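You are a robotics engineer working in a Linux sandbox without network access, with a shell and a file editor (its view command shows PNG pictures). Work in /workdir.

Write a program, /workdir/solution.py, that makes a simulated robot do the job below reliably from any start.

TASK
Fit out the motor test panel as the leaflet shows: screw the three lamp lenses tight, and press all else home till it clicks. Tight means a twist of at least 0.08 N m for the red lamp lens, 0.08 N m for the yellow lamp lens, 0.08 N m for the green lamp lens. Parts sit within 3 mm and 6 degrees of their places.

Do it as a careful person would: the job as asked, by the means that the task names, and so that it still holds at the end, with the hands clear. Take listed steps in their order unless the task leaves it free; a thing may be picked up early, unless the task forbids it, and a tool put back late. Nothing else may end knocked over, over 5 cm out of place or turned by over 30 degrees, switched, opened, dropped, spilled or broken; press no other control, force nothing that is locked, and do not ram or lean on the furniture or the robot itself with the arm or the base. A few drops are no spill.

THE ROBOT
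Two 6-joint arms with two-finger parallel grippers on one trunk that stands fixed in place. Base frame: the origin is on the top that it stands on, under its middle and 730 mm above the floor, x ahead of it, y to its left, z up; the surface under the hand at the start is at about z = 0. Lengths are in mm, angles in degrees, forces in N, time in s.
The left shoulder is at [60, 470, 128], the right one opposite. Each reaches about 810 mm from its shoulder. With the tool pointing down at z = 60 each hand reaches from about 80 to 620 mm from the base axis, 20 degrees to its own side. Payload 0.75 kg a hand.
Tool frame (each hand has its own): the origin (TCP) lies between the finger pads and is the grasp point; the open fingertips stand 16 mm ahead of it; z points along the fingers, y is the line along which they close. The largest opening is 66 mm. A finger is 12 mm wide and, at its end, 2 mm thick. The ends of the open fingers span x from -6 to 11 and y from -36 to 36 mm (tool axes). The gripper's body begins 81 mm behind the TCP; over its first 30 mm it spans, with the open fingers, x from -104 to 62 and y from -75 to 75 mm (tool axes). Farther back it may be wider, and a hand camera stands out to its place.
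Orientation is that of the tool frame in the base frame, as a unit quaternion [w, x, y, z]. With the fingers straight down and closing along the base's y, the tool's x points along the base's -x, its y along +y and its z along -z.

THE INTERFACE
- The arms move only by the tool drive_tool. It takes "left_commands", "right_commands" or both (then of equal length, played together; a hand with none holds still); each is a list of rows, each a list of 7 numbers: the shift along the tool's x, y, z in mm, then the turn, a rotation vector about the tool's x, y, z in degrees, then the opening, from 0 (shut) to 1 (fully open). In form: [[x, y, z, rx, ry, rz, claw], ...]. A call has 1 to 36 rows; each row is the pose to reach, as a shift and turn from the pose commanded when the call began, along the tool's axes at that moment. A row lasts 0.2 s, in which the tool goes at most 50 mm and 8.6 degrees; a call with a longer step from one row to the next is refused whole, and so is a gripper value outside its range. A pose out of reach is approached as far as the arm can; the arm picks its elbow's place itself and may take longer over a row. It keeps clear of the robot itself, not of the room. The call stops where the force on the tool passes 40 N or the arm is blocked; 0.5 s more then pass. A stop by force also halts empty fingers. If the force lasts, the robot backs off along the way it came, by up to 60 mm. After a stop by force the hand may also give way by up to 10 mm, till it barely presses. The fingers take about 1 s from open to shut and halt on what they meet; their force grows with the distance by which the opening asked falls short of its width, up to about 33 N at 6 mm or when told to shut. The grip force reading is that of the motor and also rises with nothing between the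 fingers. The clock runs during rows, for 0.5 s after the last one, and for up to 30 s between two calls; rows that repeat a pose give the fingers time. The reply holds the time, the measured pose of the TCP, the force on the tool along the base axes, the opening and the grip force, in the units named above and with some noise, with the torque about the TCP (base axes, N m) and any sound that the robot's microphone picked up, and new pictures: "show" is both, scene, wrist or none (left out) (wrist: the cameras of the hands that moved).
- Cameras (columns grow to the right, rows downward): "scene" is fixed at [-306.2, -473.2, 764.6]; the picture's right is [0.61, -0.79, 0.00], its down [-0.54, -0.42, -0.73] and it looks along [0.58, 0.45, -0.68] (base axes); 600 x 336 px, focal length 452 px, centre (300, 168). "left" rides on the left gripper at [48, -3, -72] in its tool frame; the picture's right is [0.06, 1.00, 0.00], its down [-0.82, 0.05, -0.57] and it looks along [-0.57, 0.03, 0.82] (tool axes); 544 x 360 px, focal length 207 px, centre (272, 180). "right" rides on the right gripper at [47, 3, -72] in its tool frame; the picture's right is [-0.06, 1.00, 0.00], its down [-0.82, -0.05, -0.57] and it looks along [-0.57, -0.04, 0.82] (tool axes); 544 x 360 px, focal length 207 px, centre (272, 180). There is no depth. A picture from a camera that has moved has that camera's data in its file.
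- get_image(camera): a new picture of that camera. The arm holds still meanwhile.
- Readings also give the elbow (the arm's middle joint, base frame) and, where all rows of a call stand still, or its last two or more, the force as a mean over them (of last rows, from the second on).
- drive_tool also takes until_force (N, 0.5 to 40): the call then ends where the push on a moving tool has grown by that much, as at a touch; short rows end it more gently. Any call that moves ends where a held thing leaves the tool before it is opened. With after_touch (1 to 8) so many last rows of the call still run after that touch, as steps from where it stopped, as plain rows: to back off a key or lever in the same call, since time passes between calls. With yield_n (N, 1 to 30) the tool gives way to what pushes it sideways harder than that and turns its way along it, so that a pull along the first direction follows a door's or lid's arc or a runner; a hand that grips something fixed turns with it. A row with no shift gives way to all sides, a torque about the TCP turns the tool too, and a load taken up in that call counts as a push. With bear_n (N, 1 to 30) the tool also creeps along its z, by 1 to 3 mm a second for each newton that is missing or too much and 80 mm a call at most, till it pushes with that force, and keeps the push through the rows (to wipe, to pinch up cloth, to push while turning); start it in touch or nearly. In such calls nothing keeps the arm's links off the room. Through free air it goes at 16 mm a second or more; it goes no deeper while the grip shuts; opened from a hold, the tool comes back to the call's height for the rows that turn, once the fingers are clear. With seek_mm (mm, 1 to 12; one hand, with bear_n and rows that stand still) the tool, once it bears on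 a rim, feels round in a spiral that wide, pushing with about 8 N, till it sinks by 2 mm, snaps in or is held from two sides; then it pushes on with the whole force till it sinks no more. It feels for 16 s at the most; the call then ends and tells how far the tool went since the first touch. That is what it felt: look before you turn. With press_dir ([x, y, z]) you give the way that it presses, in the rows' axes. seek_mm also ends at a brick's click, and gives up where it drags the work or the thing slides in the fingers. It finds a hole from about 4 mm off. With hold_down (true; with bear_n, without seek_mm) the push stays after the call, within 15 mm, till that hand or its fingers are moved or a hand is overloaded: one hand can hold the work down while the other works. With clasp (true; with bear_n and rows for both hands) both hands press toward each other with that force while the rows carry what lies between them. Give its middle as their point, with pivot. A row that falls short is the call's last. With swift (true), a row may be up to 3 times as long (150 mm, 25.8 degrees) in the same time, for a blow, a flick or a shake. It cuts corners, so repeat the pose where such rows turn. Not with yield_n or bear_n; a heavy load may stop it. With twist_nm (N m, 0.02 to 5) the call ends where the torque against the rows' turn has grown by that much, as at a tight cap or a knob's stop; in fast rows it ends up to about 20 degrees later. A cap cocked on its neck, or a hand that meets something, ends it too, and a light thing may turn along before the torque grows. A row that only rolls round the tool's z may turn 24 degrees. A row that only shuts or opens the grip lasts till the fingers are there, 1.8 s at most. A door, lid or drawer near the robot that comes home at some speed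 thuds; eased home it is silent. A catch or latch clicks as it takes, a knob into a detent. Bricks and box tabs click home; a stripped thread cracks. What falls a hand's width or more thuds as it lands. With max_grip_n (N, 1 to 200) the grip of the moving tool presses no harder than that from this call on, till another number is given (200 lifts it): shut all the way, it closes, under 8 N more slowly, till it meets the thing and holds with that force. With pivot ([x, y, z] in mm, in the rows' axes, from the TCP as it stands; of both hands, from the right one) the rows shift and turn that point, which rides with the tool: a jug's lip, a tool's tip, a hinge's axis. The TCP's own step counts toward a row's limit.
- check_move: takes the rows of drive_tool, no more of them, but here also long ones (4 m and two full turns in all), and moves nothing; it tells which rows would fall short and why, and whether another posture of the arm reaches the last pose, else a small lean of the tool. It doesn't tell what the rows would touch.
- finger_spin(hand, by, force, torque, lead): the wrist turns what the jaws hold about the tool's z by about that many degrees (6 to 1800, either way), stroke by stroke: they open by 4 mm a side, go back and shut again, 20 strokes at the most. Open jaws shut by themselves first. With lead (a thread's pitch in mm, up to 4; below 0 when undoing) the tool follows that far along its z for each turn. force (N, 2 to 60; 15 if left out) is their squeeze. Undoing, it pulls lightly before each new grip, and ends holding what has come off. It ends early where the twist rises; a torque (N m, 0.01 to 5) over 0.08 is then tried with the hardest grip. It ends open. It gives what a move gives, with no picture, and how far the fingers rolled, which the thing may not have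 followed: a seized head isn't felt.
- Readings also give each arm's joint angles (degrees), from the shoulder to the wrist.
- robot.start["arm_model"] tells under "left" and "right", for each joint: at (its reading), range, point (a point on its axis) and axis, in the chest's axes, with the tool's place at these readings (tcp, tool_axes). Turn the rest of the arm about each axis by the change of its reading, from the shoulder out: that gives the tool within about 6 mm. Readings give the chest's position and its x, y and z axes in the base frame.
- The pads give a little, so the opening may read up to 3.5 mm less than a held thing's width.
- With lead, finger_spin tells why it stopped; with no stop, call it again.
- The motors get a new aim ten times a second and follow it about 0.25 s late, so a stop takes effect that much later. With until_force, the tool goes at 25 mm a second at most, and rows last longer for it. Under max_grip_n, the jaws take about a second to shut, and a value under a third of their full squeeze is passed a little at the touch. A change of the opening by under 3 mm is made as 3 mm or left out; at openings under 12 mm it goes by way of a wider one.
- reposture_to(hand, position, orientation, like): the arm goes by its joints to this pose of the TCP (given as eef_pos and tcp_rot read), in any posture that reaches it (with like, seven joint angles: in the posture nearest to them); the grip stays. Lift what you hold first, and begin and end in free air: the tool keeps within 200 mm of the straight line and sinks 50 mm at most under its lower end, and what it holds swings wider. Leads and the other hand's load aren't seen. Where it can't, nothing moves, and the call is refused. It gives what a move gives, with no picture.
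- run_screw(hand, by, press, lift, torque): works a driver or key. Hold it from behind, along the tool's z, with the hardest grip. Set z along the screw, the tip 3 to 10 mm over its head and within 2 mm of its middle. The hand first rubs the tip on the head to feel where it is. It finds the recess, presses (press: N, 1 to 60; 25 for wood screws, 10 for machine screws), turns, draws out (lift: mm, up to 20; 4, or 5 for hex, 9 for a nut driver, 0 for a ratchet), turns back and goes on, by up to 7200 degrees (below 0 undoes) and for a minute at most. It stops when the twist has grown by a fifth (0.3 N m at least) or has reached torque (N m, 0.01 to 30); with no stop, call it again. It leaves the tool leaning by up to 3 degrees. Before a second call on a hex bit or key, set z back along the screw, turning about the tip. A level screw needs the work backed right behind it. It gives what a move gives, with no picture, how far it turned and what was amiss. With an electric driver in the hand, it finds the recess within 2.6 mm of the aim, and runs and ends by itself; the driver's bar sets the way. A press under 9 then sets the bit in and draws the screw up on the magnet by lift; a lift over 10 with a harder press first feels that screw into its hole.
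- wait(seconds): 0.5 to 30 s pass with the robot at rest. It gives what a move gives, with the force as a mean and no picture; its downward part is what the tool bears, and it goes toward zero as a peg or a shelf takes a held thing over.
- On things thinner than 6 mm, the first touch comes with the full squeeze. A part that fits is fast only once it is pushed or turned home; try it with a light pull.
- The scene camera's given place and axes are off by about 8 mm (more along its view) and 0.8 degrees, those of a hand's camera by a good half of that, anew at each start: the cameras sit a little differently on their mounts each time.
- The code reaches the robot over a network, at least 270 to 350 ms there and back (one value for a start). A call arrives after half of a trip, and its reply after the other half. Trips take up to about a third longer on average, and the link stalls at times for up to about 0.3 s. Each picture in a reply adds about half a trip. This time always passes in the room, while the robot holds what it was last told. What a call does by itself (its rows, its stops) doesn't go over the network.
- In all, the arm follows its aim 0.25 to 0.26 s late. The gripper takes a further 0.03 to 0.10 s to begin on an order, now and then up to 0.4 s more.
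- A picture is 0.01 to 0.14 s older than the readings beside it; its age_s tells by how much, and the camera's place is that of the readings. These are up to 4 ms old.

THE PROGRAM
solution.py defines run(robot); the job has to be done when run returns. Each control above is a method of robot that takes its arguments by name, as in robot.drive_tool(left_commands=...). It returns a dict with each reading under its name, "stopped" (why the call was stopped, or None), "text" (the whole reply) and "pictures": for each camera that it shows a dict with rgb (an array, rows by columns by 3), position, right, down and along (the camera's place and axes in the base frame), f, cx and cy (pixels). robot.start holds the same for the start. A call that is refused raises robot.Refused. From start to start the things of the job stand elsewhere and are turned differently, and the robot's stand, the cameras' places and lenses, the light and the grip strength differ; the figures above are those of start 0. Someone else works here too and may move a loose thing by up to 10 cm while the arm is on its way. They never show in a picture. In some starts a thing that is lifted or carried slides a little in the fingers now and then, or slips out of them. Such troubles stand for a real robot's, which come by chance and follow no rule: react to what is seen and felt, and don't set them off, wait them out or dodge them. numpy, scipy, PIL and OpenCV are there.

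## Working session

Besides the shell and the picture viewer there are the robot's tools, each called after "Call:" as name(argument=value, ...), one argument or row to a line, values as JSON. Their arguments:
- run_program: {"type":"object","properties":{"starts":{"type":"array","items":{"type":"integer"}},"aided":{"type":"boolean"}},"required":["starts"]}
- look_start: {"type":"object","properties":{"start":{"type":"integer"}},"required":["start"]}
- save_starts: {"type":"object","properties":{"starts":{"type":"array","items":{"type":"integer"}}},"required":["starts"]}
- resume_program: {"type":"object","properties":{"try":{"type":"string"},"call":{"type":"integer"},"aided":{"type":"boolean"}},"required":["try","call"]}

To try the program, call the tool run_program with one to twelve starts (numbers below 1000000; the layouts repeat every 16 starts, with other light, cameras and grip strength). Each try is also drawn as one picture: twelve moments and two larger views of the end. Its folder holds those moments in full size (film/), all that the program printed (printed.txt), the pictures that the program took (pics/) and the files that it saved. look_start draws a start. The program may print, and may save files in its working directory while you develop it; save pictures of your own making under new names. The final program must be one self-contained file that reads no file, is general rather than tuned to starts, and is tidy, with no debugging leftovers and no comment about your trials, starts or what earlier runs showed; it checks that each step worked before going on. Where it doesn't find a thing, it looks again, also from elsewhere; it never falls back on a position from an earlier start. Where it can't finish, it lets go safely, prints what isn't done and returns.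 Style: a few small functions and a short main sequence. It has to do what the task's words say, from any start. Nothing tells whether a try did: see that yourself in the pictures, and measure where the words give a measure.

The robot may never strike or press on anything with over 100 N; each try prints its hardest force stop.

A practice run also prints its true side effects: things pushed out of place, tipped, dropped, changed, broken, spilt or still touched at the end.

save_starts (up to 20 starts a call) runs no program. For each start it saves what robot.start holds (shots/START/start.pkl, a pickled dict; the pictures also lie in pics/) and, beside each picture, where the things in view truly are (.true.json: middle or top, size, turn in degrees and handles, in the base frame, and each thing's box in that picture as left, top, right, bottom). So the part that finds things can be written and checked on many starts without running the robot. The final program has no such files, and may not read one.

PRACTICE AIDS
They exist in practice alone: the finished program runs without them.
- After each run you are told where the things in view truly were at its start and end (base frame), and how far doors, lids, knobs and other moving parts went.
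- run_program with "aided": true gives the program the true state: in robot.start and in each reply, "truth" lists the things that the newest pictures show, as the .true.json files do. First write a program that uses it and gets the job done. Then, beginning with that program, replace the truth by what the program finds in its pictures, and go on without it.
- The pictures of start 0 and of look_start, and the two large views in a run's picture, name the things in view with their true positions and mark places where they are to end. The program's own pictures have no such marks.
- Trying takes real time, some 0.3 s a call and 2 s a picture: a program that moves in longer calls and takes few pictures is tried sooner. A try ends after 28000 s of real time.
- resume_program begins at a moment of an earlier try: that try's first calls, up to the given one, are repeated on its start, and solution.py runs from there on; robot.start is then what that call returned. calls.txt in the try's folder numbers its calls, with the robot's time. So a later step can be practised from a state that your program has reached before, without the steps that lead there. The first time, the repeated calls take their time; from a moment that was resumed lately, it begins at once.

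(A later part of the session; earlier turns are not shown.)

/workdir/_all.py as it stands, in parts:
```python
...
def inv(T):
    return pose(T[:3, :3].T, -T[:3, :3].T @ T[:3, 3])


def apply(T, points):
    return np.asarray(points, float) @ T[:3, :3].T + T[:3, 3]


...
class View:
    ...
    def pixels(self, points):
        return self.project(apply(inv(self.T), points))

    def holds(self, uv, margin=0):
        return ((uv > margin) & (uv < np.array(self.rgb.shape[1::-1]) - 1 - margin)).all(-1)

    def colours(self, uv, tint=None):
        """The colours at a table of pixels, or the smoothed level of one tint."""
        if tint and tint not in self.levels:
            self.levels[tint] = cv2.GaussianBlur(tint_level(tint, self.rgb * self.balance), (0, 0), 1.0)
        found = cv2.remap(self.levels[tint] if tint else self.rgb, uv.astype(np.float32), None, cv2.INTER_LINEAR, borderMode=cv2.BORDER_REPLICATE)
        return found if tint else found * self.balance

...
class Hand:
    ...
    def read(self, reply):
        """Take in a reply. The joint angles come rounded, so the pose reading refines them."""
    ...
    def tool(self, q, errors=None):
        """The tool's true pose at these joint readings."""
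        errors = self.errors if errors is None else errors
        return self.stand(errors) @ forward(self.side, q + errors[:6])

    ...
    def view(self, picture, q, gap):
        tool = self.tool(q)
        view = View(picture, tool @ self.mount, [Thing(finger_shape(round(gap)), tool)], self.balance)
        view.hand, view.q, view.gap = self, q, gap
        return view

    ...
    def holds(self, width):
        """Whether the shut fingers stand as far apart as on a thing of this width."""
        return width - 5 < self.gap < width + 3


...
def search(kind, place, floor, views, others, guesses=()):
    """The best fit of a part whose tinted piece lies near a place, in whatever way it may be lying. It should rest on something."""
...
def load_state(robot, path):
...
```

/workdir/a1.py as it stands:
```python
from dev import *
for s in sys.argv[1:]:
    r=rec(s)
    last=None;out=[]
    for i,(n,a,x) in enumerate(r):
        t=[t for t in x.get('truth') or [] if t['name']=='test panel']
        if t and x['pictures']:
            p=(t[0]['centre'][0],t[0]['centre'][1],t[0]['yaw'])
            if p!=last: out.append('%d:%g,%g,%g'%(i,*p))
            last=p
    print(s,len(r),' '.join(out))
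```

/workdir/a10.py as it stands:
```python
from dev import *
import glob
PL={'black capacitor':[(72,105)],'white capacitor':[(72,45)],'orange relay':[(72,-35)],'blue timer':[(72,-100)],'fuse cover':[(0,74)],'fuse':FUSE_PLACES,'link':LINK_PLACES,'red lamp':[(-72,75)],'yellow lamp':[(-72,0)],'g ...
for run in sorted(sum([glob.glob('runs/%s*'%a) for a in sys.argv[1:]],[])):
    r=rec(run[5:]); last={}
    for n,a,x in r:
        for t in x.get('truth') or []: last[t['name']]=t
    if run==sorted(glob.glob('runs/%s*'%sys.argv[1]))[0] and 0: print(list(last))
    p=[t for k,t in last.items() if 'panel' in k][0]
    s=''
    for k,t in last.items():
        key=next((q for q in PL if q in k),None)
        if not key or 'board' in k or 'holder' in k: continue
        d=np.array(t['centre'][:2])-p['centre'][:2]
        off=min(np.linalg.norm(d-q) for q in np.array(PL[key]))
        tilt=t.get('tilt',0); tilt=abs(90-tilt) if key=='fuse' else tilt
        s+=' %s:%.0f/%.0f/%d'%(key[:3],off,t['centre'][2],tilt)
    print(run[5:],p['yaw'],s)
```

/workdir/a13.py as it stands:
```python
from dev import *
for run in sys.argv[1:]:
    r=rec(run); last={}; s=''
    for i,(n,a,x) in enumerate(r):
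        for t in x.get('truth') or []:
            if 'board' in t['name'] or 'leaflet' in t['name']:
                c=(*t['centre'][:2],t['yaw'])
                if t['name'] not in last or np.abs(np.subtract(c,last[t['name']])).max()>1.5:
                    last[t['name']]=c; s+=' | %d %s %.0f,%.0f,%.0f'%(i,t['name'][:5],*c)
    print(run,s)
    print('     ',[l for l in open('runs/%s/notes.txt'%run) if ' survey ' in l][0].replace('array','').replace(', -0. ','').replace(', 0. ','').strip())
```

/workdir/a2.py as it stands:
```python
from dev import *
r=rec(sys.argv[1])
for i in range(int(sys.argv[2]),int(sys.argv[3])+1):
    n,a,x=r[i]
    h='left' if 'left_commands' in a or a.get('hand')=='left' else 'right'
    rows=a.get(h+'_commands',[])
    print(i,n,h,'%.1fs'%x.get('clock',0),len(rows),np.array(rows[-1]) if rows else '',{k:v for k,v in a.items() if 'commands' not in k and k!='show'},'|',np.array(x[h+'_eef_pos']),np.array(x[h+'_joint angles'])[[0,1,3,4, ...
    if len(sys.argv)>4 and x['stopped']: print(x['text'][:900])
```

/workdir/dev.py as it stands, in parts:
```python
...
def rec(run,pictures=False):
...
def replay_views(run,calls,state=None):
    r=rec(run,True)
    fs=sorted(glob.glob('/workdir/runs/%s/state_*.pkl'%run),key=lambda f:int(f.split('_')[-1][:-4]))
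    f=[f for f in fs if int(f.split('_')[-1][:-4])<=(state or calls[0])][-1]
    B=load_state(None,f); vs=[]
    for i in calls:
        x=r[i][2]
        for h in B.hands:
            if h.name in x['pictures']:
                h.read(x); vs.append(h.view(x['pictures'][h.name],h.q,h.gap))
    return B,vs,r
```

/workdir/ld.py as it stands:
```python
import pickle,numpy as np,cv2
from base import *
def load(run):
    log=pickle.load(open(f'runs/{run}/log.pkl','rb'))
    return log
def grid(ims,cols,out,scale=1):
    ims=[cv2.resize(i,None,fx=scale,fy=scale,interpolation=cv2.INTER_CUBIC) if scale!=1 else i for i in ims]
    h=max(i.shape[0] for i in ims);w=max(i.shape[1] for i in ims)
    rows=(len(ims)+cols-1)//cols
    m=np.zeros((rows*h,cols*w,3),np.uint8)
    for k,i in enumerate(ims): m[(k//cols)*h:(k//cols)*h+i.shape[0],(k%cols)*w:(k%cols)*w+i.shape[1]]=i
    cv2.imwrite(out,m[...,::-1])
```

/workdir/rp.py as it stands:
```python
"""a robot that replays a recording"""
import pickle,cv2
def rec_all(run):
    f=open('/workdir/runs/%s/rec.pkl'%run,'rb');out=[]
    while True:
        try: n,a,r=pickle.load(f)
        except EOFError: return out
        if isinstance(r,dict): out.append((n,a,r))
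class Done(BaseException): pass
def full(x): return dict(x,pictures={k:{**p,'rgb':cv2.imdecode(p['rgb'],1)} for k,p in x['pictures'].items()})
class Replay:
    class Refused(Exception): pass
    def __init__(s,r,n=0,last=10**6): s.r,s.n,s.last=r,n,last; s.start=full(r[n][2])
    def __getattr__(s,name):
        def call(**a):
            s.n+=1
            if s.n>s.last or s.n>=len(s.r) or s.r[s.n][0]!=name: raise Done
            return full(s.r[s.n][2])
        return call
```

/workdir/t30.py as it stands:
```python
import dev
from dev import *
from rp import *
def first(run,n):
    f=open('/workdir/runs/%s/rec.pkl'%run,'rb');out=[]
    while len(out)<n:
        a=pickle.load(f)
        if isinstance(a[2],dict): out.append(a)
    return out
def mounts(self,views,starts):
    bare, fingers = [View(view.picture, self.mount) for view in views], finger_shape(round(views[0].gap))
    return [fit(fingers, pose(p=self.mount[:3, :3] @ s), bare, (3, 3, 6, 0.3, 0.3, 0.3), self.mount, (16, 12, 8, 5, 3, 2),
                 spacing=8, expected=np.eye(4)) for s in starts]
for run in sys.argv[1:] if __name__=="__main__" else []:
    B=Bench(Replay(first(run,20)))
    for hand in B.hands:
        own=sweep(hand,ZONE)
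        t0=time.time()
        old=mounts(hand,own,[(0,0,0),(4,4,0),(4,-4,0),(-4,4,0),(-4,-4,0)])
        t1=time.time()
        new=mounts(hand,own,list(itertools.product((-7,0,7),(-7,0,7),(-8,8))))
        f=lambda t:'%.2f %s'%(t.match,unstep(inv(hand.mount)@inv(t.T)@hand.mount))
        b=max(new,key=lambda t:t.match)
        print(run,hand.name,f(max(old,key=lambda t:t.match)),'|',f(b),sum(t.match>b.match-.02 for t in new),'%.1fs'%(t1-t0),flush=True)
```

```bash
cd /workdir; python a1.py $(ls runs | grep "^017"); python a10.py 017; python a13.py $(ls runs | grep "^017") | grep -v survey; for r in $(ls runs | grep "^017"); do echo == $r; grep "TROUBLE\|PRESS\|GIVE\|MOVED\|DRAG\|NEIGHB\|REFUSED\|limit at" runs/$r/notes.txt | cut -c1-150; done
```

```text
017_start106 534 0:330,150,-90
017_start107 548 0:330,50,-90
017_start108 551 0:330,0,-90
017_start109 598 0:280,50,-90
017_start110 664 0:330,100,-90
017_start111 571 0:330,0,-90
017_start115 504 0:330,0,-90 272:330,-1,-90 287:330,0,-90
017_start117 504 0:280,100,-90
017_start118 522 0:280,0,-90 436:279,-1,-90
017_start119 536 0:330,0,-90
017_start106 -90.0  fus:0/48/86 fus:0/54/0 bla:0/62/0 whi:0/58/0 lin:0/49/0 ora:0/62/1 blu:1/63/2 red:0/50/0 yel:0/50/0 gre:0/50/0
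017_start107 -90.0  fus:1/48/89 fus:0/54/0 bla:1/63/3 whi:0/58/0 lin:0/49/0 ora:0/61/0 blu:0/63/1 red:0/50/0 yel:0/50/0 gre:0/50/0
017_start108 -90.0  fus:1/48/89 fus:0/54/0 bla:1/62/1 whi:0/58/0 lin:0/49/0 ora:0/61/1 blu:1/63/2 red:0/50/0 yel:0/50/0 gre:0/50/0
017_start109 -90.0  fus:1/48/88 fus:0/54/0 bla:0/62/0 whi:0/58/0 lin:0/49/0 ora:0/61/1 blu:0/63/0 red:0/50/0 yel:0/50/0 gre:0/50/0
017_start110 -90.0  fus:1/48/84 fus:0/54/0 bla:0/62/1 whi:0/58/0 lin:0/49/0 ora:1/61/1 blu:1/63/2 red:0/50/0 yel:0/50/0 gre:0/50/0
017_start111 -90.0  fus:1/48/80 fus:0/54/0 bla:0/62/1 whi:0/58/0 lin:0/49/0 ora:0/61/0 blu:0/63/1 red:0/50/0 yel:0/50/0 gre:0/50/0
017_start115 -90.0  fus:1/48/89 fus:0/54/0 bla:0/62/0 whi:0/58/0 lin:0/49/0 ora:0/61/0 blu:1/63/1 red:0/50/0 yel:0/50/0 gre:0/50/0
017_start117 -90.0  fus:1/48/89 fus:0/54/0 bla:0/62/1 whi:0/58/0 lin:0/49/0 ora:1/62/1 blu:0/63/0 red:0/50/0 yel:0/50/0 gre:0/50/0
017_start118 -90.0  fus:0/48/88 fus:0/54/0 bla:0/62/0 whi:0/58/0 lin:0/49/0 ora:0/62/0 blu:1/63/1 red:0/50/0 yel:0/50/0 gre:0/50/0
017_start119 -90.0  fus:0/48/51 fus:0/54/0 bla:1/62/2 whi:0/58/0 lin:0/49/0 ora:0/61/1 blu:0/63/0 red:0/50/0 yel:0/50/0 gre:0/50/0
017_start106  | 0 relay 335,-145,-90 | 2 test  586,212,-90 | 6 fuse  315,457,-86
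017_start107  | 0 relay 335,-245,-90 | 9 fuse  329,341,-93 | 20 test  615,-30,-92
017_start108  | 0 relay 335,-295,-90 | 2 fuse  335,295,-90 | 5 test  616,-89,-86
017_start109  | 0 relay 280,-250,-93 | 9 fuse  285,345,-90 | 15 test  566,60,-92
017_start110  | 0 relay 335,-195,-90 | 0 fuse  347,392,-91 | 9 test  627,23,-89
017_start111  | 0 relay 335,-295,-90 | 2 fuse  335,303,-90 | 9 test  611,-91,-86
017_start115  | 0 fuse  358,304,-89 | 4 relay 341,-309,-84 | 9 test  622,66,-90
017_start117  | 0 relay 285,-195,-90 | 2 test  577,-7,-91 | 5 fuse  285,395,-90
017_start118  | 0 relay 285,-295,-90 | 2 fuse  317,299,-87 | 15 test  563,49,-87
017_start119  | 0 relay 330,-297,-94 | 2 fuse  335,295,-90 | 9 test  583,-105,-91
== 017_start106
84 269s > drive_tool stopped in row 9 (right hand): the force on the tool passed its limit at 40 N (the readings are from after the stop); the command
92 289s PRESS orange relay False
120 363s > drive_tool stopped in row 2 (right hand): the force on the tool passed its limit at 40 N (the readings are from after the stop); the comman
128 381s PRESS blue timer False
== 017_start107
174 517s TROUBLE the left hand was stopped: stopped in row 6 (left hand): the held thing left the tool; the commanded pose is now the measured one
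187 546s TROUBLE the left hand was stopped: stopped in row 6 (left hand): the held thing left the tool; the commanded pose is now the measured one
== 017_start108
== 017_start109
224 633s TROUBLE the fuse cover has slid in the fingers
268 746s TROUBLE the right hand was stopped: a pose is out of reach
482 1210s TROUBLE the green lamp lens is not where it was
558 1372s PRESS black capacitor True
568 1396s > drive_tool stopped in row 3 (left hand): the force on the tool passed its limit at 40 N (the readings are from after the stop); the comman
== 017_start110
84 278s TROUBLE the orange relay does not go in
114 361s > drive_tool stopped in row 4 (right hand): the force on the tool passed its limit at 40 N (the readings are from after the stop); the comman
122 379s PRESS orange relay False
216 618s TROUBLE the fuse is not in its socket
245 690s TROUBLE the fuse is not in its socket
321 882s TROUBLE the link plug is not where it was
420 1163s PRESS link plug False
== 017_start111
177 474s TROUBLE the fuse could only be put back
255 658s DRAG
== 017_start115
267 761s > drive_tool stopped in row 5 (right hand): the force on the tool passed its limit at 40 N (the readings are from after the stop); the comman
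267 761s TROUBLE the right hand was stopped: stopped in row 5 (right hand): the force on the tool passed its limit at 40 N (the readings are from afte
== 017_start117
100 322s > drive_tool stopped in row 4 (right hand): the force on the tool passed its limit at 40 N (the readings are from after the stop); the comman
108 341s PRESS orange relay False
227 650s > drive_tool heard: snap | stopped in row 3 (right hand): the force on the tool passed its limit at 40 N (the readings are from after the sto
== 017_start118
82 260s TROUBLE the orange relay is not where it was
431 1075s > drive_tool stopped in row 3 (right hand): the force on the tool passed its limit at 40 N (the readings are from after the stop); the comma
431 1075s TROUBLE the green lamp lens was stopped over its seat
== 017_start119
150 422s TROUBLE the grip on the fuse missed
193 530s TROUBLE the fuse is not where it was
```

```bash
cd /workdir; cat a8.py; python a8.py $(ls runs | grep "^017") 2>&1 | cut -c1-220 | head -50
```

```text
import re,sys,numpy as np
free=[];
for run in sys.argv[1:]:
    seq=[]
    for l in open('runs/%s/notes.txt'%run):
        w=l.split()
        if w[2]=='turn':
            t,tw,tq=float(w[3]),float(w[4]),float(w[-2])
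            off=[float(x) for x in re.search(r'\[(.*?)\]',l).group(1).split()]
            if t<1040: free.append((tw,tq))
            else: seq.append('%d:%d/%d(%.0f)'%(t,tw*100,tq*100,np.hypot(*off[:2])))
        elif w[2]=='stroke' and seq: seq.append('|')
        elif w[2] in('HOME','TROUBLE') and seq: print(run[-2:],' '.join(w[2:5]),' '.join(seq));seq=[]
f=np.array(free);print(f.mean(0),f.std(0),f.max(0),np.corrcoef(f.T)[0,1],f.mean(1).max(),np.sort(f.mean(1))[-10:])
06 HOME red lamp 1050:-4/-6(1) 1058:2/4(1) 1066:4/6(1) 1074:0/1(1) 1082:8/14(1) 1090:9/14(1) 1098:12/16(1) 1106:23/27(1) 1110:19/27(2) 1114:25/32(2) |
06 HOME yellow lamp 1050:0/0(1) 1058:0/4(1) 1066:2/7(1) 1074:2/7(1) 1082:5/9(1) 1090:12/15(1) 1098:11/17(1) 1106:19/23(1) 1110:23/31(2) 1114:22/31(2) |
06 HOME green lamp 1050:2/3(0) 1058:1/0(0) 1066:2/5(0) 1074:-2/-1(0) 1082:1/2(0) 1090:3/7(0) 1098:11/14(0) 1106:15/21(0) 1114:14/18(0) 1122:13/15(0) 1130:19/22(2) 1134:26/32(2) 1138:25/30(2) |
07 HOME red lamp 1050:-1/-3(1) 1058:5/6(1) 1066:4/2(1) 1074:5/8(1) 1082:11/12(1) 1090:11/11(1) 1098:9/9(1) 1106:18/21(1) 1110:24/28(1) 1114:25/28(1) |
07 HOME yellow lamp 1050:3/2(1) 1058:2/5(1) 1066:3/3(1) 1074:7/5(1) 1082:13/15(1) 1090:16/18(1) 1094:16/20(1) 1098:22/26(1) |
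07 HOME green lamp 1050:2/1(1) 1058:3/5(1) 1066:4/4(1) 1074:8/10(1) 1082:5/5(1) 1090:7/8(0) 1098:12/12(0) 1106:15/20(0) 1114:18/22(0) 1118:22/25(1) 1122:18/25(1) |
08 HOME red lamp 1050:0/-3(0) 1058:5/6(0) 1066:4/3(0) 1074:10/12(1) 1082:14/17(1) 1090:16/18(1) 1098:27/34(1) 1102:22/27(2) 1106:23/31(2) |
08 HOME yellow lamp 1050:4/5(1) 1058:5/8(1) 1066:10/12(1) 1074:14/17(1) 1082:15/18(1) 1090:26/28(1) 1094:30/37(1) 1098:33/39(2) |
08 HOME green lamp 1050:9/8(1) 1058:4/6(1) 1066:3/5(1) 1074:1/1(1) 1082:5/7(1) 1090:9/10(1) 1098:13/15(1) 1106:28/32(1) 1110:27/32(1) 1114:24/28(1) |
09 HOME red lamp 1050:1/-2(0) 1058:1/1(0) 1066:-2/-2(0) 1074:0/2(0) 1082:8/12(0) 1090:10/13(0) 1098:10/13(0) 1106:16/19(0) 1114:9/10(1) 1122:16/22(1) 1130:28/30(2) 1134:28/32(2) 1138:28/30(2) |
09 HOME yellow lamp 1050:5/5(0) 1058:7/7(0) 1066:8/9(0) 1074:7/11(0) 1082:16/19(0) 1086:13/14(0) 1090:15/20(0) 1094:10/11(0) 1098:12/18(1) 1102:9/11(1) 1106:3/10(1) 1110:19/23(0) 1114:24/30(1) |
09 HOME green lamp 1050:2/-2(0) 1058:-1/0(0) 1066:1/1(0) 1074:1/3(0) 1082:4/5(0) 1090:6/6(1) 1098:13/16(1) 1106:14/15(1) 1114:26/33(1) 1118:21/26(1) 1122:22/27(1) |
10 HOME red lamp 1050:0/1(1) 1058:10/15(1) 1066:9/11(2) 1074:14/14(1) 1082:17/24(1) 1086:19/22(1) 1090:19/22(1) |
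10 HOME yellow lamp 1050:6/6(1) 1058:7/9(1) 1066:-1/3(1) 1074:11/14(1) 1082:14/16(1) 1090:13/17(1) 1098:17/22(1) 1102:17/23(1) 1106:8/12(1) 1110:12/15(1) 1114:17/24(1) |
10 HOME green lamp 1050:3/1(0) 1058:3/2(0) 1066:3/3(0) 1074:3/3(0) 1082:9/10(0) 1090:7/6(0) 1098:10/8(0) 1106:17/19(1) 1110:11/13(1) 1114:19/26(1) 1118:27/28(1) |
11 HOME red lamp 1050:5/3(1) 1058:5/4(1) 1066:9/7(1) 1074:18/18(1) 1078:8/11(1) 1082:18/21(1) 1086:14/18(1) 1090:15/16(1) 1094:13/11(1) 1098:17/17(1) |
11 HOME yellow lamp 1050:5/1(1) 1058:4/3(1) 1066:2/2(1) 1074:11/15(1) 1082:8/9(1) 1090:16/20(1) 1094:15/19(0) 1098:15/16(0) 1102:14/17(0) 1106:8/10(0) 1110:9/12(1) 1114:12/13(1) 1118:19/19(1) 1122:22/27(1) |
11 HOME green lamp 1050:3/2(0) 1058:1/1(0) 1066:4/5(0) 1074:10/14(0) 1082:9/10(0) 1090:11/16(0) 1098:18/24(0) 1102:18/21(1) 1106:5/4(1) 1110:9/8(1) 1114:12/12(1) 1118:19/21(1) |
15 HOME red lamp 1050:6/7(1) 1058:4/7(1) 1066:2/6(1) 1074:6/9(2) 1082:8/8(2) 1090:11/12(2) 1098:17/20(2) 1102:15/21(1) 1106:24/32(2) 1110:25/30(2) |
15 HOME yellow lamp 1050:10/10(2) 1058:-2/0(2) 1066:4/6(2) 1074:5/7(2) 1082:12/17(2) 1090:15/20(2) 1098:18/23(2) 1102:9/13(2) 1106:8/9(2) 1110:6/8(2) 1114:16/18(3) 1118:21/24(3) 1122:21/28(3) |
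15 HOME green lamp 1050:7/6(2) 1058:7/11(2) 1066:12/16(2) 1074:17/21(2) 1078:19/25(2) 1082:13/16(2) 1086:20/23(3) |
17 HOME red lamp 1050:0/-3(0) 1058:0/-2(1) 1066:0/-1(1) 1074:2/0(1) 1082:6/5(0) 1090:8/10(0) 1098:12/15(0) 1106:7/11(0) 1114:5/12(2) 1122:15/15(1) 1130:27/30(2) 1134:24/28(2) 1138:22/27(3) |
17 HOME yellow lamp 1050:9/9(1) 1058:7/6(1) 1066:6/5(1) 1074:4/4(1) 1082:15/15(1) 1090:20/22(1) 1094:16/20(1) 1098:10/12(1) 1102:23/24(1) |
17 HOME green lamp 1050:2/1(2) 1058:2/3(2) 1066:6/7(2) 1074:-2/-1(2) 1082:6/8(2) 1090:14/18(2) 1098:13/13(2) 1106:14/16(2) 1114:24/31(2) 1118:20/26(2) 1122:21/22(2) |
18 HOME red lamp 1050:3/0(1) 1058:5/4(1) 1066:1/-1(1) 1074:5/4(1) 1082:10/11(1) 1090:18/21(1) 1094:16/17(1) 1098:16/17(1) 1102:24/27(1) 1106:24/31(1) |
18 HOME yellow lamp 1050:2/-1(0) 1058:4/3(0) 1066:5/6(0) 1074:6/6(0) 1082:8/7(0) 1090:9/10(0) 1098:14/16(0) 1106:21/25(0) 1110:19/26(0) 1114:16/21(1) |
18 HOME green lamp 1050:1/3(1) 1058:7/10(1) 1066:13/17(1) 1074:17/20(1) 1078:15/19(1) 1082:19/24(1) 1086:20/24(2) |
19 HOME red lamp 1050:7/9(1) 1058:4/7(1) 1066:4/6(1) 1074:7/10(1) 1082:13/16(2) 1090:20/24(2) 1094:13/18(2) 1098:17/24(2) 1102:28/34(2) |
19 HOME yellow lamp 1050:7/9(1) 1058:3/2(1) 1066:4/3(1) 1074:4/8(1) 1082:8/13(1) 1090:14/14(1) 1098:19/21(1) 1102:22/25(1) 1106:16/21(2) |
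19 HOME green lamp 1050:10/9(1) 1058:6/5(1) 1066:5/6(1) 1074:7/4(1) 1082:12/14(1) 1090:11/12(1) 1098:13/14(2) 1106:16/19(2) 1114:21/22(2) 1118:22/26(2) 1122:23/26(2) |
[0.03617949 0.02638462] [0.02797469 0.03606271] [0.14 0.16] 0.8303828139165738 0.15000000000000002 [0.095 0.095 0.095 0.095 0.095 0.1   0.1   0.105 0.115 0.15 ]
```

```bash
cd /workdir; f(){ awk -v a=$2 -v b=$3 '$1>=a && $1<=b' runs/017_start$1/notes.txt | grep -v " find \| tinted " | cut -c1-230; }; f 115 255 290; python a2.py 017_start115 263 269; echo; f 118 420 450; python a2.py 017_start118 427 433; echo ...; f 107 166 205; echo ...;  f 119 140 200
```

```text
257 732s HOME link plug
259 738s locate red lamp lens 0.88 81 [246.36 -380.51 21.93] 2.03 [-0.97 1.28 -0.54]
259 738s take 0.33 right [244.45 -375.88 28.22] 18.13 27 43.00
261 746s last look 0.88 50 [0.4 0.31 -1.38]
263 750s at grip [-0.53 0.06 0.09 -0.16 0.01 -0.04] [0.9 1.4 -1.1]
264 752s shut 25.80 27 [-0.2 0.12 0.22 -0.21 -0.21 -0.17] [0.8 -0.4 -0.5]
265 754s in hand 0.84 0.84 51 0.87 51 [0.51 0.06 0.31 0.05 0.2 -0.17] [0.86 -0.03 -0.24 -0.14 0.11 0.45]
265 754s deliver 0.17 True [247.15 78.72 56.66] 18.99 43.00
266 759s in hand 0.83 0.87 51 0.89 51 [-0.09 0.01 -0.07 0.28 -0.1 -0.48] [-0.29 -0.18 0.03 -0.3 0.1 -0.11]
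266 759s panel 0.72 177 [0.13 0.68 1.19]
267 761s > drive_tool stopped in row 5 (right hand): the force on the tool passed its limit at 40 N (the readings are from after the stop); the commanded pose is now the measured one
267 761s TROUBLE the right hand was stopped: stopped in row 5 (right hand): the force on the tool passed its limit at 40 N (the readings are from after the stop); the commanded pose is now the measured one
270 767s deliver 0.19 True [247.19 77.41 56.62] 19.07 43.00
272 770s in hand 0.86 0.86 51 0.87 51 [-0.01 -0.04 -0. -0.3 0.08 -0.24] [-0.11 -0.15 0.15 -0.56 0.34 -0.17]
272 770s panel 0.75 174 [-0.28 -0.27 -0.21]
278 782s above [0.58 1.74 15.25 0.42 -0.16 -0.07] [2.1 10.8 2.8]
280 786s feel 0 [-0.39 0.03 4.13 -0.19 0.13 0.2 ] [-1.3 -6.5 0.5]
287 805s panel 0.86 114 [-0.37 -0.42 0.25]
287 805s over seat red lamp lens 0.93 57 [-1.04 -0.74 4.52] 3.61
263 drive_tool right 750.5s 5 [-7.2   1.59 21.04 -0.08 -0.17 -0.09  0.65] {} | [ 246.5 -369.7   26.1] [ 44.2  -8.9 145.3 -22.2  50.5 -49.8] F [ 0.9  1.4 -1.1] T [-0.27  0.15 -0.11] g 42.9 0.0  
264 drive_tool right 752.2s 2 [0. 0. 0. 0. 0. 0. 0.] {'max_grip_n': 200} | [ 246.8 -369.6   26.2] [ 44.3  -8.9 145.3 -22.4  50.5 -49.4] F [ 0.8 -0.4 -0.5] T [-0.02  0.03 -0.01] g 25.8 32.9  
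265 drive_tool right 754.5s 6 [ 17.56  -3.58 -52.9    0.25   0.64   0.41   0.  ] {} | [ 247.4 -369.2   80.6] [ 44.5 -17.4 140.  -19.5  63.6 -54.8] F [ 3.2  1.5 -2.7] T [ 0.19 -0.08  0.04] g 25.8 33.7  
266 drive_tool right 758.9s 16 [-400.77 -151.42 -165.12   18.78   -3.94  -46.47    0.  ] {} | [244.6  88.  115.1] [ 78.3  54.4  26.2 -20.   96.1 -83.2] F [ -2.9 -14.6  -5.2] T [ 0.31 -0.18  0.08] g 25.8 32.8  
267 drive_tool right 761.2s 6 [-15.38   4.02  42.06  -0.2   -0.07   0.27   0.  ] {} | [244.6  86.2  63.3] [ 78.2  53.2  38.5 -19.6  86.5 -79.2] F [-0.9 -7.  -1.7] T [0.04 0.07 0.07] g 25.8 33.4 stopped in row 5 (right hand): the force on the to 
268 wait right 762.6s 0  {'seconds': 0.5} | [244.7  86.2  63.5] [ 78.2  53.2  38.5 -19.7  86.6 -79.2] F [-0.1 -6.8 -2. ] T [0.28 0.04 0.13] g 25.8 33.0  
269 wait right 764.2s 0  {'seconds': 0.5} | [244.6  86.2  63.6] [ 78.2  53.2  38.5 -19.7  86.6 -79.2] F [-1.  -5.5 -0.6] T [0.24 0.04 0.08] g 25.8 32.9  

422 1052s locate green lamp lens 0.78 134 [233.54 -238.42 23.53] 93.75 [-0.49 -0.01 1.27]
422 1052s take 1.34 right [242.97 -238.09 29.11] 43.75 27 43.00
423 1056s last look 0.82 50 [-0.02 0.4 -0.42]
425 1060s at grip [-0.92 -0.32 0.16 0.07 0.09 0.05] [-0.8 -0.9 -2.1]
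426 1061s shut 25.60 27 [-0.85 0.05 0.37 0.13 0.04 0.05] [-1.6 -2.5 -0.6]
427 1063s in hand 0.72 0.73 43 0.75 41 [0.08 -0.06 0.05 0.15 0.1 -0.52] [-0.45 -0.02 1.05 0.2 -0.09 -0.12]
427 1063s deliver 0.82 True [198.45 -77.81 57.73] 51.21 43.00
428 1069s in hand 0.75 0.75 44 0.84 43 [-0.24 0.07 -0.14 0.75 0.17 -0.82] [-0.39 0.07 -0.46 -0.01 0.27 -0.28]
428 1069s panel 0.72 265 [-0.43 0.28 -0.03]
429 1071s above [0.25 0.23 10.75 0.03 0.2 -0.3 ] [-1.8 3.6 -0.3]
431 1075s > drive_tool stopped in row 3 (right hand): the force on the tool passed its limit at 40 N (the readings are from after the stop); the commanded pose is now the measured one
431 1075s TROUBLE the green lamp lens was stopped over its seat
434 1080s deliver 0.82 True [197.66 -76.23 57.45] 51.37 43.00
436 1083s in hand 0.77 0.82 42 0.82 47 [-0.11 0.11 -0.02 0.22 0.45 -0.33] [-0.06 0.2 -0.25 0.48 0.43 -0.84]
436 1083s panel 0.72 225 [-0.19 -1.21 -0.14]
437 1085s above [0.01 0.31 9.71 -0.2 0.05 0.05] [-0.1 2.9 -2.1]
439 1089s feel 0 [0.14 1.15 6.18 -0.33 -0.34 0.68] [0.9 -1.1 7.8]
445 1104s panel 0.70 254 [-0.67 -1.24 0.01]
446 1107s from above 0.70 176 2.10 [275.24 -0.56 0.32 -0.35 -0.31 0.47] [276.26 0.51 0. 0. 0. 0.12]
447 1112s over seat green lamp lens 0.80 57 [1.39 0.69 5.63] 3.58
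427 drive_tool right 1063.2s 6 [ 38.7   -0.22 -39.78  -0.08  -0.01  -0.01   0.  ] {} | [ 244.4 -239.    82.1] [ 36.7  18.4 105.3  22.1  94.3  28.2] F [ 1.4  0.7 -0.6] T [-0.03 -0.11  0.03] g 25.6 27.3  
428 drive_tool right 1068.8s 23 [ 50.94 166.94   0.82  -1.89 -93.2  -31.27   0.  ] {} | [200.7 -75.4 111.9] [ 89.4   4.7 123.7 -70.1  46.6 107.7] F [ 0.   5.3 -0.5] T [-0.1  -0.21 -0.24] g 25.6 26.8  
429 drive_tool right 1071.2s 6 [36.43  1.69 28.   -0.83 -0.08  0.79  0.  ] {} | [200.1 -74.   67.7] [ 89.2  10.7 126.6 -79.3  43.3 120.9] F [-1.8  3.6 -0.3] T [-0.07 -0.17 -0.31] g 25.6 26.9  
430 drive_tool right 1073.4s 7 [ 6.41  0.12  4.94 -0.02  0.01  0.    0.  ] {} | [199.7 -73.7  62.6] [ 89.3  11.5 127.  -81.3  43.2 123.6] F [-2.4 -1.2  5.1] T [-0.12  0.24  0.04] g 25.3 27.1  
431 drive_tool right 1074.7s 5 [ 7.94 -2.04  1.54  0.27  1.37 -0.67  0.  ] {} | [198.9 -74.6  61.1] [ 89.4  11.6 127.  -80.9  43.1 122.9] F [ 1.1 -1.1 -2.7] T [-0.05 -0.1  -0.02] g 25.3 26.9 stopped in row 3 (right hand): the force on the to 
432 wait right 1076.0s 0  {'seconds': 0.5} | [198.9 -74.6  61.1] [ 89.4  11.6 127.  -80.9  43.1 122.9] F [ 0.8 -0.9 -1.5] T [ 0.   -0.01  0.1 ] g 25.3 27.1  
433 wait right 1077.3s 0  {'seconds': 0.5} | [198.9 -74.6  61.1] [ 89.4  11.6 127.  -80.8  43.1 122.9] F [ 2.4  0.  -1.6] T [-0.01 -0.01  0.14] g 25.3 27.0  
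...
167 496s HOME fuse
169 503s locate fuse cover 0.82 462 [460.55 407.74 28.04] 7.32 [-0.59 -0.74 -0.91]
169 503s take 0.13 left [466.35 409.39 53.8 ] 7.32 13 29.00
170 509s last look 0.88 223 [-0.46 0.26 0.09]
172 513s at grip [-0.39 0.11 0.28 -0.08 0.15 0.05] [-1.6 0.3 -2.3]
173 515s shut 12.80 13 [-0.3 0.11 0.46 -0.08 0.12 0.05] [-4.8 0.6 0.3]
174 517s > drive_tool stopped in row 6 (left hand): the held thing left the tool; the commanded pose is now the measured one
174 517s TROUBLE the left hand was stopped: stopped in row 6 (left hand): the held thing left the tool; the commanded pose is now the measured one
180 528s seek fuse cover [459.13 408.24 20. ] loose
182 534s locate fuse cover 0.79 479 [485.48 392.52 26.49] 6.17 [-0.11 -0.35 -0.24]
182 534s take 0.15 left [489.77 395.62 52.23] 6.17 13 29.00
183 538s last look 0.81 220 [-0.34 -0. -0.52]
185 542s at grip [-0.29 -0.89 0.1 -0.22 0. 0.09] [-0.9 -0.3 -0.1]
186 544s shut 12.80 13 [0.01 -0.83 0.32 -0.25 -0.04 0.12] [-1.7 0.4 -0.4]
187 546s > drive_tool stopped in row 6 (left hand): the held thing left the tool; the commanded pose is now the measured one
187 546s TROUBLE the left hand was stopped: stopped in row 6 (left hand): the held thing left the tool; the commanded pose is now the measured one
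193 557s seek fuse cover [485.38 392.09 20. ] loose
195 563s locate fuse cover 0.66 468 [490.5 391.92 21.61] 0.85 [-0.18 -0.19 -0.66]
195 563s take 0.10 left [490.03 388.28 47.74] 0.85 13 29.00
197 571s last look 0.82 221 [0.47 -0.17 -0.76]
199 575s at grip [0.78 0.18 0.37 -0. 0.01 0.08] [-1.3 0.5 -1.7]
200 577s shut 12.80 13 [0.81 0.27 0.47 0.01 -0.01 0.08] [-0.4 0. 0.7]
201 579s in hand 0.78 0.76 167 0.76 167 [0.25 0.35 0.05 -0.04 -0.95 -0.43] [0.17 0.35 0.14 -0.04 -0.76 -0.43]
201 579s deliver 0.01 True [331.2 121.15 81.01] 0.93 29.00
202 583s in hand 0.65 0.54 167 0.62 167 [-0.18 0.04 -0. 0.14 0.39 0.03] [0.38 0.03 -0.21 0.29 0.16 0.05]
202 583s panel 0.86 177 [-0.28 -0.47 -0.01]
...
140 399s push 14 [-0.73 0.17 2.97 -0.12 0.13 0.3 ] [6.9 -10.2 11.9]
141 400s > drive_tool heard: snap
141 400s push 18 [-0.7 0.08 0.41 -0.29 0.05 0.34] [3.4 -4.4 14.1]
144 406s HOME fuse
146 413s locate fuse 0.66 284 [211.21 416.13 7.82] 90.39 [-0.24 -1.27 0.71]
146 413s take 1.40 left [217.59 420.67 19.36] 19.61 13.50 20.50
147 416s last look 0.72 131 [0.13 -0.34 -0.55]
149 420s at grip [-0.34 0.08 0.46 -0.05 0.24 -0.1 ] [2.1 -1.4 -0.1]
150 422s shut 0.00 13.50 [-0.19 -0.23 0.5 -0.09 0.22 -0.11] [-1.2 1.1 -0.8]
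150 422s TROUBLE the grip on the fuse missed
156 436s locate fuse 0.77 200 [292.27 144.94 7.79] 89.24 [0.46 -1.33 -1.34]
156 436s take 5.03 left [291.83 151.67 19.44] 15.02 51.00 67.00
157 441s last look 0.73 134 [-0.07 -0.11 0.71]
160 447s at grip [0.08 -0.64 0.64 -0.01 -0.02 0.19] [-0.3 0.4 -0.8]
161 448s shut 49.80 51.00 [0.73 -0.98 1.05 -0.27 -0.04 0.01] [-0.6 -1.2 0.3]
162 450s in hand 0.68 0.68 122 0.68 126 [0.11 0.2 0.07 1.36 0.38 -0.65] [0.98 0.13 -0.86 0.56 -1.31 -0.69]
162 450s deliver 3.26 False [152.8 184.31 20. ] 3.51 67.00
163 456s in hand 0.72 0.76 122 0.77 123 [0.18 0.01 0.03 0.13 -0.65 0.54] [0.3 -0.08 0.07 -0.91 -1.27 0.16]
168 466s put down [-0.3 0.11 1.77 -0.02 -0.05 0.01] [-0.8 2.1 -2.5]
172 473s locate fuse 0.74 255 [152. 185.07 6.56] 90.40 [2.29 -1.03 -1.9 ]
172 473s take 0.21 left [150.23 181.95 18.85] 0.40 13.50 29.50
173 478s last look 0.76 136 [0.08 -0.09 1.09]
176 484s at grip [0.03 0.07 0.51 0.04 -0.02 0.14] [-1. 0.6 -2.1]
177 485s shut 12.90 13.50 [0.05 -0.11 0.67 0. -0.02 0.05] [-1.1 1.9 -0.3]
178 487s in hand 0.68 0.68 79 0.70 79 [-0.01 0.04 0.06 0.06 0.8 -0.1 ] [0.24 0.02 -0.3 0.01 0.85 -0.13]
178 487s deliver 0.04 True [330.52 67.8 60.16] 1.90 29.50
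179 492s in hand 0.56 0.41 79 0.44 87 [0.01 0.03 0.01 0.16 0.1 -0.14] [1.1 -0.01 -1.62 0. -0.29 -0.48]
179 492s panel 0.96 356 [0.03 0.18 0.14]
182 498s above [0.47 -0.08 12.26 -0.04 -0.02 0.09] [0.2 -0.7 -1. ]
184 502s feel 0 [0.78 -0.05 7.73 0.04 -0.16 0.01] [2.1 -2.3 7.2]
185 507s feel 1.50 [0.7 0.15 7.39 0.01 0. 0.11] [3.6 -5.4 7.6]
186 512s feel 3 [0.6 0.04 6.93 0.23 0.18 0.05] [6.4 -11.1 11.3]
187 517s feel 4.50 [-0.61 -0.06 2.45 0.49 0.57 -0.03] [6.7 -9.2 9.1]
188 519s > drive_tool heard: snap
188 519s push 10 [-0.81 0.17 1.32 -0.06 0.19 0.13] [8.8 -12.6 14.1]
191 525s HOME fuse
193 530s locate fuse 0.14 273 [218. 409.75 11.7 ] 94.19 [6.66 -6.05 4.43]
193 530s TROUBLE the fuse is not where it was
198 541s locate fuse 0.67 255 [283.35 478.98 8.02] 91.07 [2.54 0.47 -4.04]
198 541s take 0.09 left [286.38 481.14 19.95] 1.07 13.50 29.50
199 544s last look 0.72 135 [-0.38 -0.22 0.47]
```

```bash
cd /workdir; cat > t33.py <<'E'
from dev import *
import re
rows=[]
for run in sorted(os.listdir('runs')):
    if not re.match('01[567]',run) or run=='016_start99': continue
    r=rec(run); lastc=0
    for l in open('runs/%s/notes.txt'%run):
        w=l.split()
        if w[2] in('panel','from'): lastc=int(w[0])
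        if w[2]=='above':
            c=int(w[0]); n,a,x=r[c]
            h='left' if 'left_commands' in a else 'right'
            g=[float(v) for v in re.search(r'\[(.*?)\]',l).group(1).split()]
            z=[r[k][2][h+'_eef_pos'][2] for k in range(lastc+1,c+1)]
            rows.append((x[h+'_joint angles'][3],c-lastc,np.hypot(*g[:2]),min(z)-z[-1]))
rows=np.array(rows)
for lo,hi in ((0,35),(35,42),(42,50),(50,60),(60,80),(80,100),(100,120),(120,170)):
    k=(rows[:,0]>=lo)&(rows[:,0]<hi)
    if k.any(): print(lo,hi,k.sum(),'calls %.1f'%rows[k,1].mean(),'miss %.2f max %.2f'%(rows[k,2].mean(),rows[k,2].max()),'under %.1f'%rows[k,3].min())
E
python t33.py
```

```text
35 42 2 calls 4.5 miss 0.47 max 0.69 under -6.3
42 50 12 calls 2.8 miss 0.57 max 1.83 under -7.9
50 60 19 calls 3.7 miss 0.61 max 1.37 under -6.2
60 80 87 calls 2.9 miss 0.44 max 1.17 under -6.6
80 100 112 calls 2.7 miss 0.44 max 2.80 under -3.0
100 120 151 calls 2.7 miss 0.48 max 3.48 under -4.7
120 170 36 calls 2.5 miss 0.41 max 0.87 under -3.4
```

```bash
cd /workdir; cat > t34.py <<'E'
from dev import *
import re
for run in sorted(os.listdir('runs')):
    if not re.match('01[567]',run) or run=='016_start99': continue
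    r=rec(run); lastc=0
    for l in open('runs/%s/notes.txt'%run):
        w=l.split()
        if w[2] in('panel','from'): lastc=int(w[0])
        if w[2]=='above':
            c=int(w[0]); n,a,x=r[c]
            h='left' if 'left_commands' in a else 'right'
            g=[float(v) for v in re.search(r'\[(.*?)\]',l).group(1).split()]
            z=np.array([r[k][2][h+'_eef_pos'][2] for k in range(lastc,c+1)])
            if min(z)-z[-1]<-3: 
                print(run,c,h,'z',z-z[-1],'g',g[2],'Fz',[r[k][2][h+'_contact_force'][2] for k in range(lastc,c+1)])
                for k in range(lastc,c+1): print('      ',r[k][2][h+'_joint angles']) if min(z)-z[-1]<-6 else 0
E
python t34.py
```

```text
015_start80 383 right z [45.6  2.   0.4 -0.5  0.3 -3.2  0. ] g 10.64 Fz [-3.9, -3.0, 2.3, -3.0, -1.3, 2.4, 1.6]
015_start84 313 right z [39.7 -1.7 -1.7 -3.3 -0.5  0.2  0. ] g 14.73 Fz [-3.1, -1.3, -1.8, -2.7, -2.3, -2.4, -0.5]
015_start88 385 right z [38.6 -6.3 -4.6  3.5 -4.4 -3.7  0. ] g 11.79 Fz [-0.8, -0.8, 2.0, -4.2, -4.8, -1.0, 0.8]
       [68.2, 52.1, 0.0, 29.7, 3.5, 100.8, -2.2]
       [68.2, 52.1, 0.0, 38.5, 4.1, 93.1, -1.9]
       [68.1, 52.0, 0.0, 38.3, 4.1, 93.3, -2.2]
       [68.1, 51.6, 0.0, 37.6, 4.2, 93.7, -1.8]
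       [68.1, 51.9, 0.0, 38.5, 4.2, 93.1, -2.1]
       [68.1, 51.8, 0.0, 38.6, 4.0, 92.9, -2.0]
       [68.1, 51.7, 0.0, 38.1, 4.0, 93.4, -2.1]
015_start90 84 right z [34.5 -5.  -2.7 -3.9 -5.5 -5.2  0. ] g 15.69 Fz [-1.5, -4.5, -1.7, -1.1, -3.4, -4.4, -3.1]
015_start90 431 right z [41.8 -4.4 -3.6 -3.4 -3.3  0.1  0. ] g 11.39 Fz [-2.5, 0.0, -1.6, -1.2, -2.2, -0.8, -1.5]
015_start91 205 right z [42.8 -1.7  1.7 -3.1  0. ] g 13.58 Fz [-1.5, -1.9, 0.7, -2.1, -1.6]
015_start91 364 right z [46.2 -0.7  0.  -0.8  1.2 -5.4  0. ] g 10.66 Fz [4.9, -3.7, -4.1, -3.2, 0.6, -14.0, -3.2]
015_start92 45 left z [33.7 -3.  -1.5 -1.7 -1.9 -3.8  0. ] g 14.7 Fz [-4.0, -3.1, -1.3, -1.3, -0.6, -2.1, -1.3]
015_start94 484 right z [41.8 -6.2 -4.1 -3.2  1.1 -4.6  0. ] g 11.69 Fz [3.7, -0.6, 0.2, -0.9, 1.8, -2.4, 2.5]
       [68.8, 42.9, 0.0, 46.4, -2.6, 93.3, -0.5]
       [68.6, 42.3, 0.0, 56.6, -2.7, 83.0, -1.4]
       [68.6, 41.9, 0.0, 56.8, -2.6, 82.8, -1.7]
       [68.6, 41.9, 0.0, 56.8, -2.7, 83.1, -1.5]
       [68.6, 41.9, 0.0, 56.0, -2.7, 83.2, -1.5]
       [68.6, 41.8, 0.0, 57.2, -2.6, 82.7, -1.5]
       [68.6, 41.8, 0.0, 56.3, -2.6, 83.1, -1.5]
016_start100 99 right z [39.1 -2.2 -3.2  0. ] g 13.13 Fz [-1.2, -2.0, -3.9, -1.4]
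016_start100 284 right z [38.3 -4.3 -3.9 -4.7 -2.6 -3.1  0. ] g 15.15 Fz [-0.6, -1.7, -2.1, -2.8, -2.2, -3.0, -1.0]
016_start102 280 right z [40.2 -3.4 -1.7 -1.2 -1.4 -1.2  0. ] g 14.96 Fz [1.0, -1.8, 0.1, 0.3, 1.2, -0.1, 1.4]
016_start104 44 left z [39.8 -1.8  0.8 -3.9  0.2 -2.4  0. ] g 13.97 Fz [-1.7, -3.2, -0.9, -2.4, 1.2, -2.9, -1.9]
016_start96 375 right z [44.5 -3.2 -3.   0. ] g 9.57 Fz [-1.8, -1.0, 0.5, -1.9]
016_start96 566 right z [46.5 -1.4 -1.1 -3.3 -3.4  1.9  0. ] g 10.02 Fz [-4.3, -1.6, 0.0, 1.3, 0.5, -0.1, -1.3]
016_start97 145 left z [41.1 -3.8 -6.6 -3.2 -1.7  1.4  0. ] g 13.63 Fz [-5.2, 2.0, 0.1, 0.0, -0.3, 0.2, -0.5]
       [55.6, 34.1, 0.0, 64.2, 16.1, 91.2, 57.9]
       [55.7, 36.3, 0.0, 68.9, 15.9, 84.2, 55.6]
       [55.6, 36.3, 0.0, 69.6, 15.9, 83.7, 55.4]
       [55.5, 36.2, 0.0, 69.0, 15.9, 84.4, 55.3]
       [55.5, 36.2, 0.0, 68.7, 15.9, 84.6, 55.5]
       [55.7, 36.2, 0.0, 68.1, 15.8, 85.1, 55.9]
       [55.6, 36.2, 0.0, 68.3, 15.9, 84.8, 55.5]
016_start97 355 right z [46.  -5.3 -2.7 -2.9  0. ] g 10.5 Fz [-5.5, -1.3, 3.4, -4.8, -4.8]
017_start108 240 right z [42.7 -0.7 -0.7 -1.7 -0.3 -3.2  0. ] g 14.31 Fz [-2.2, -1.3, 0.3, -2.5, -0.5, -1.7, 0.2]
017_start115 278 right z [31.7 -7.9 -7.3 -7.3 -6.9 -6.9  0. ] g 15.25 Fz [1.7, 0.1, 1.9, 0.4, 1.4, -4.5, 2.8]
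       [77.9, 46.3, 0.0, 43.4, -19.1, 83.5, -94.6]
       [77.9, 46.2, 0.0, 51.1, -19.3, 75.8, -91.8]
       [77.9, 46.2, 0.0, 51.1, -19.2, 75.5, -92.0]
       [77.9, 46.2, 0.0, 51.2, -19.2, 75.4, -92.0]
       [77.9, 46.2, 0.0, 51.1, -19.3, 75.7, -92.0]
       [77.9, 46.2, 0.0, 51.0, -19.3, 75.8, -92.0]
       [77.9, 46.2, 0.0, 49.8, -19.3, 76.3, -92.1]
017_start119 63 left z [42.2 -3.5 -1.   0. ] g 12.99 Fz [-2.9, -1.0, -0.5, 0.1]
```

```bash
cd /workdir; cat > t35.py <<'E'
from dev import *
from t30 import first
from rp import full
ims=[];seen=set()
for run in sorted(os.listdir('runs'),reverse=True):
    if run[:3] not in('015','016','017'): continue
    lay=int(run.split('start')[1])%16
    if lay in seen or run=='016_start99': continue
    seen.add(lay)
    f=sorted(glob.glob('runs/%s/state_*.pkl'%run),key=lambda f:int(f.split('_')[-1][:-4]))[0]
    B=load_state(None,f); r=first(run,330)
    u,v=np.meshgrid(np.linspace(210,-210,380),np.linspace(1,0,270))
    P=apply(B.leaflet.T,np.stack([-96+146*v,u,265*v],-1))
    best=(0,None)
    for n,a,x in r:
        for h in B.hands:
            if h.name in x.get('pictures',{}):
                h.read(x); cam=h.tool(h.q)@h.mount
                p=apply(inv(cam),P[::30,::30].reshape(-1,3)); uv=p[:,:2]/np.maximum(p[:,2:],1)*207+(272,180)
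                ok=((uv>0)&(uv<(544,230))).all(1)&(p[:,2]>10)
                s=ok.mean()**3/np.linalg.norm(p,axis=1).mean()
                if s>best[0]: best=(s,(h,x,h.q.copy()))
    h,x,q=best[1]; vw=h.view(full(x)['pictures'][h.name],q,66)
    uv,z=vw.pixels(P); im=np.clip(vw.colours(uv)*1.0,0,255).astype(np.uint8); im[~vw.holds(uv)]=0
    im=np.ascontiguousarray(im); cv2.putText(im,str(lay),(4,18),0,.6,(255,0,0),2); ims.append((lay,im))
grid([i for _,i in sorted(ims,key=lambda t:t[0])],4,'v/a.png')
E
python t35.py
```

```text
(no output)
```

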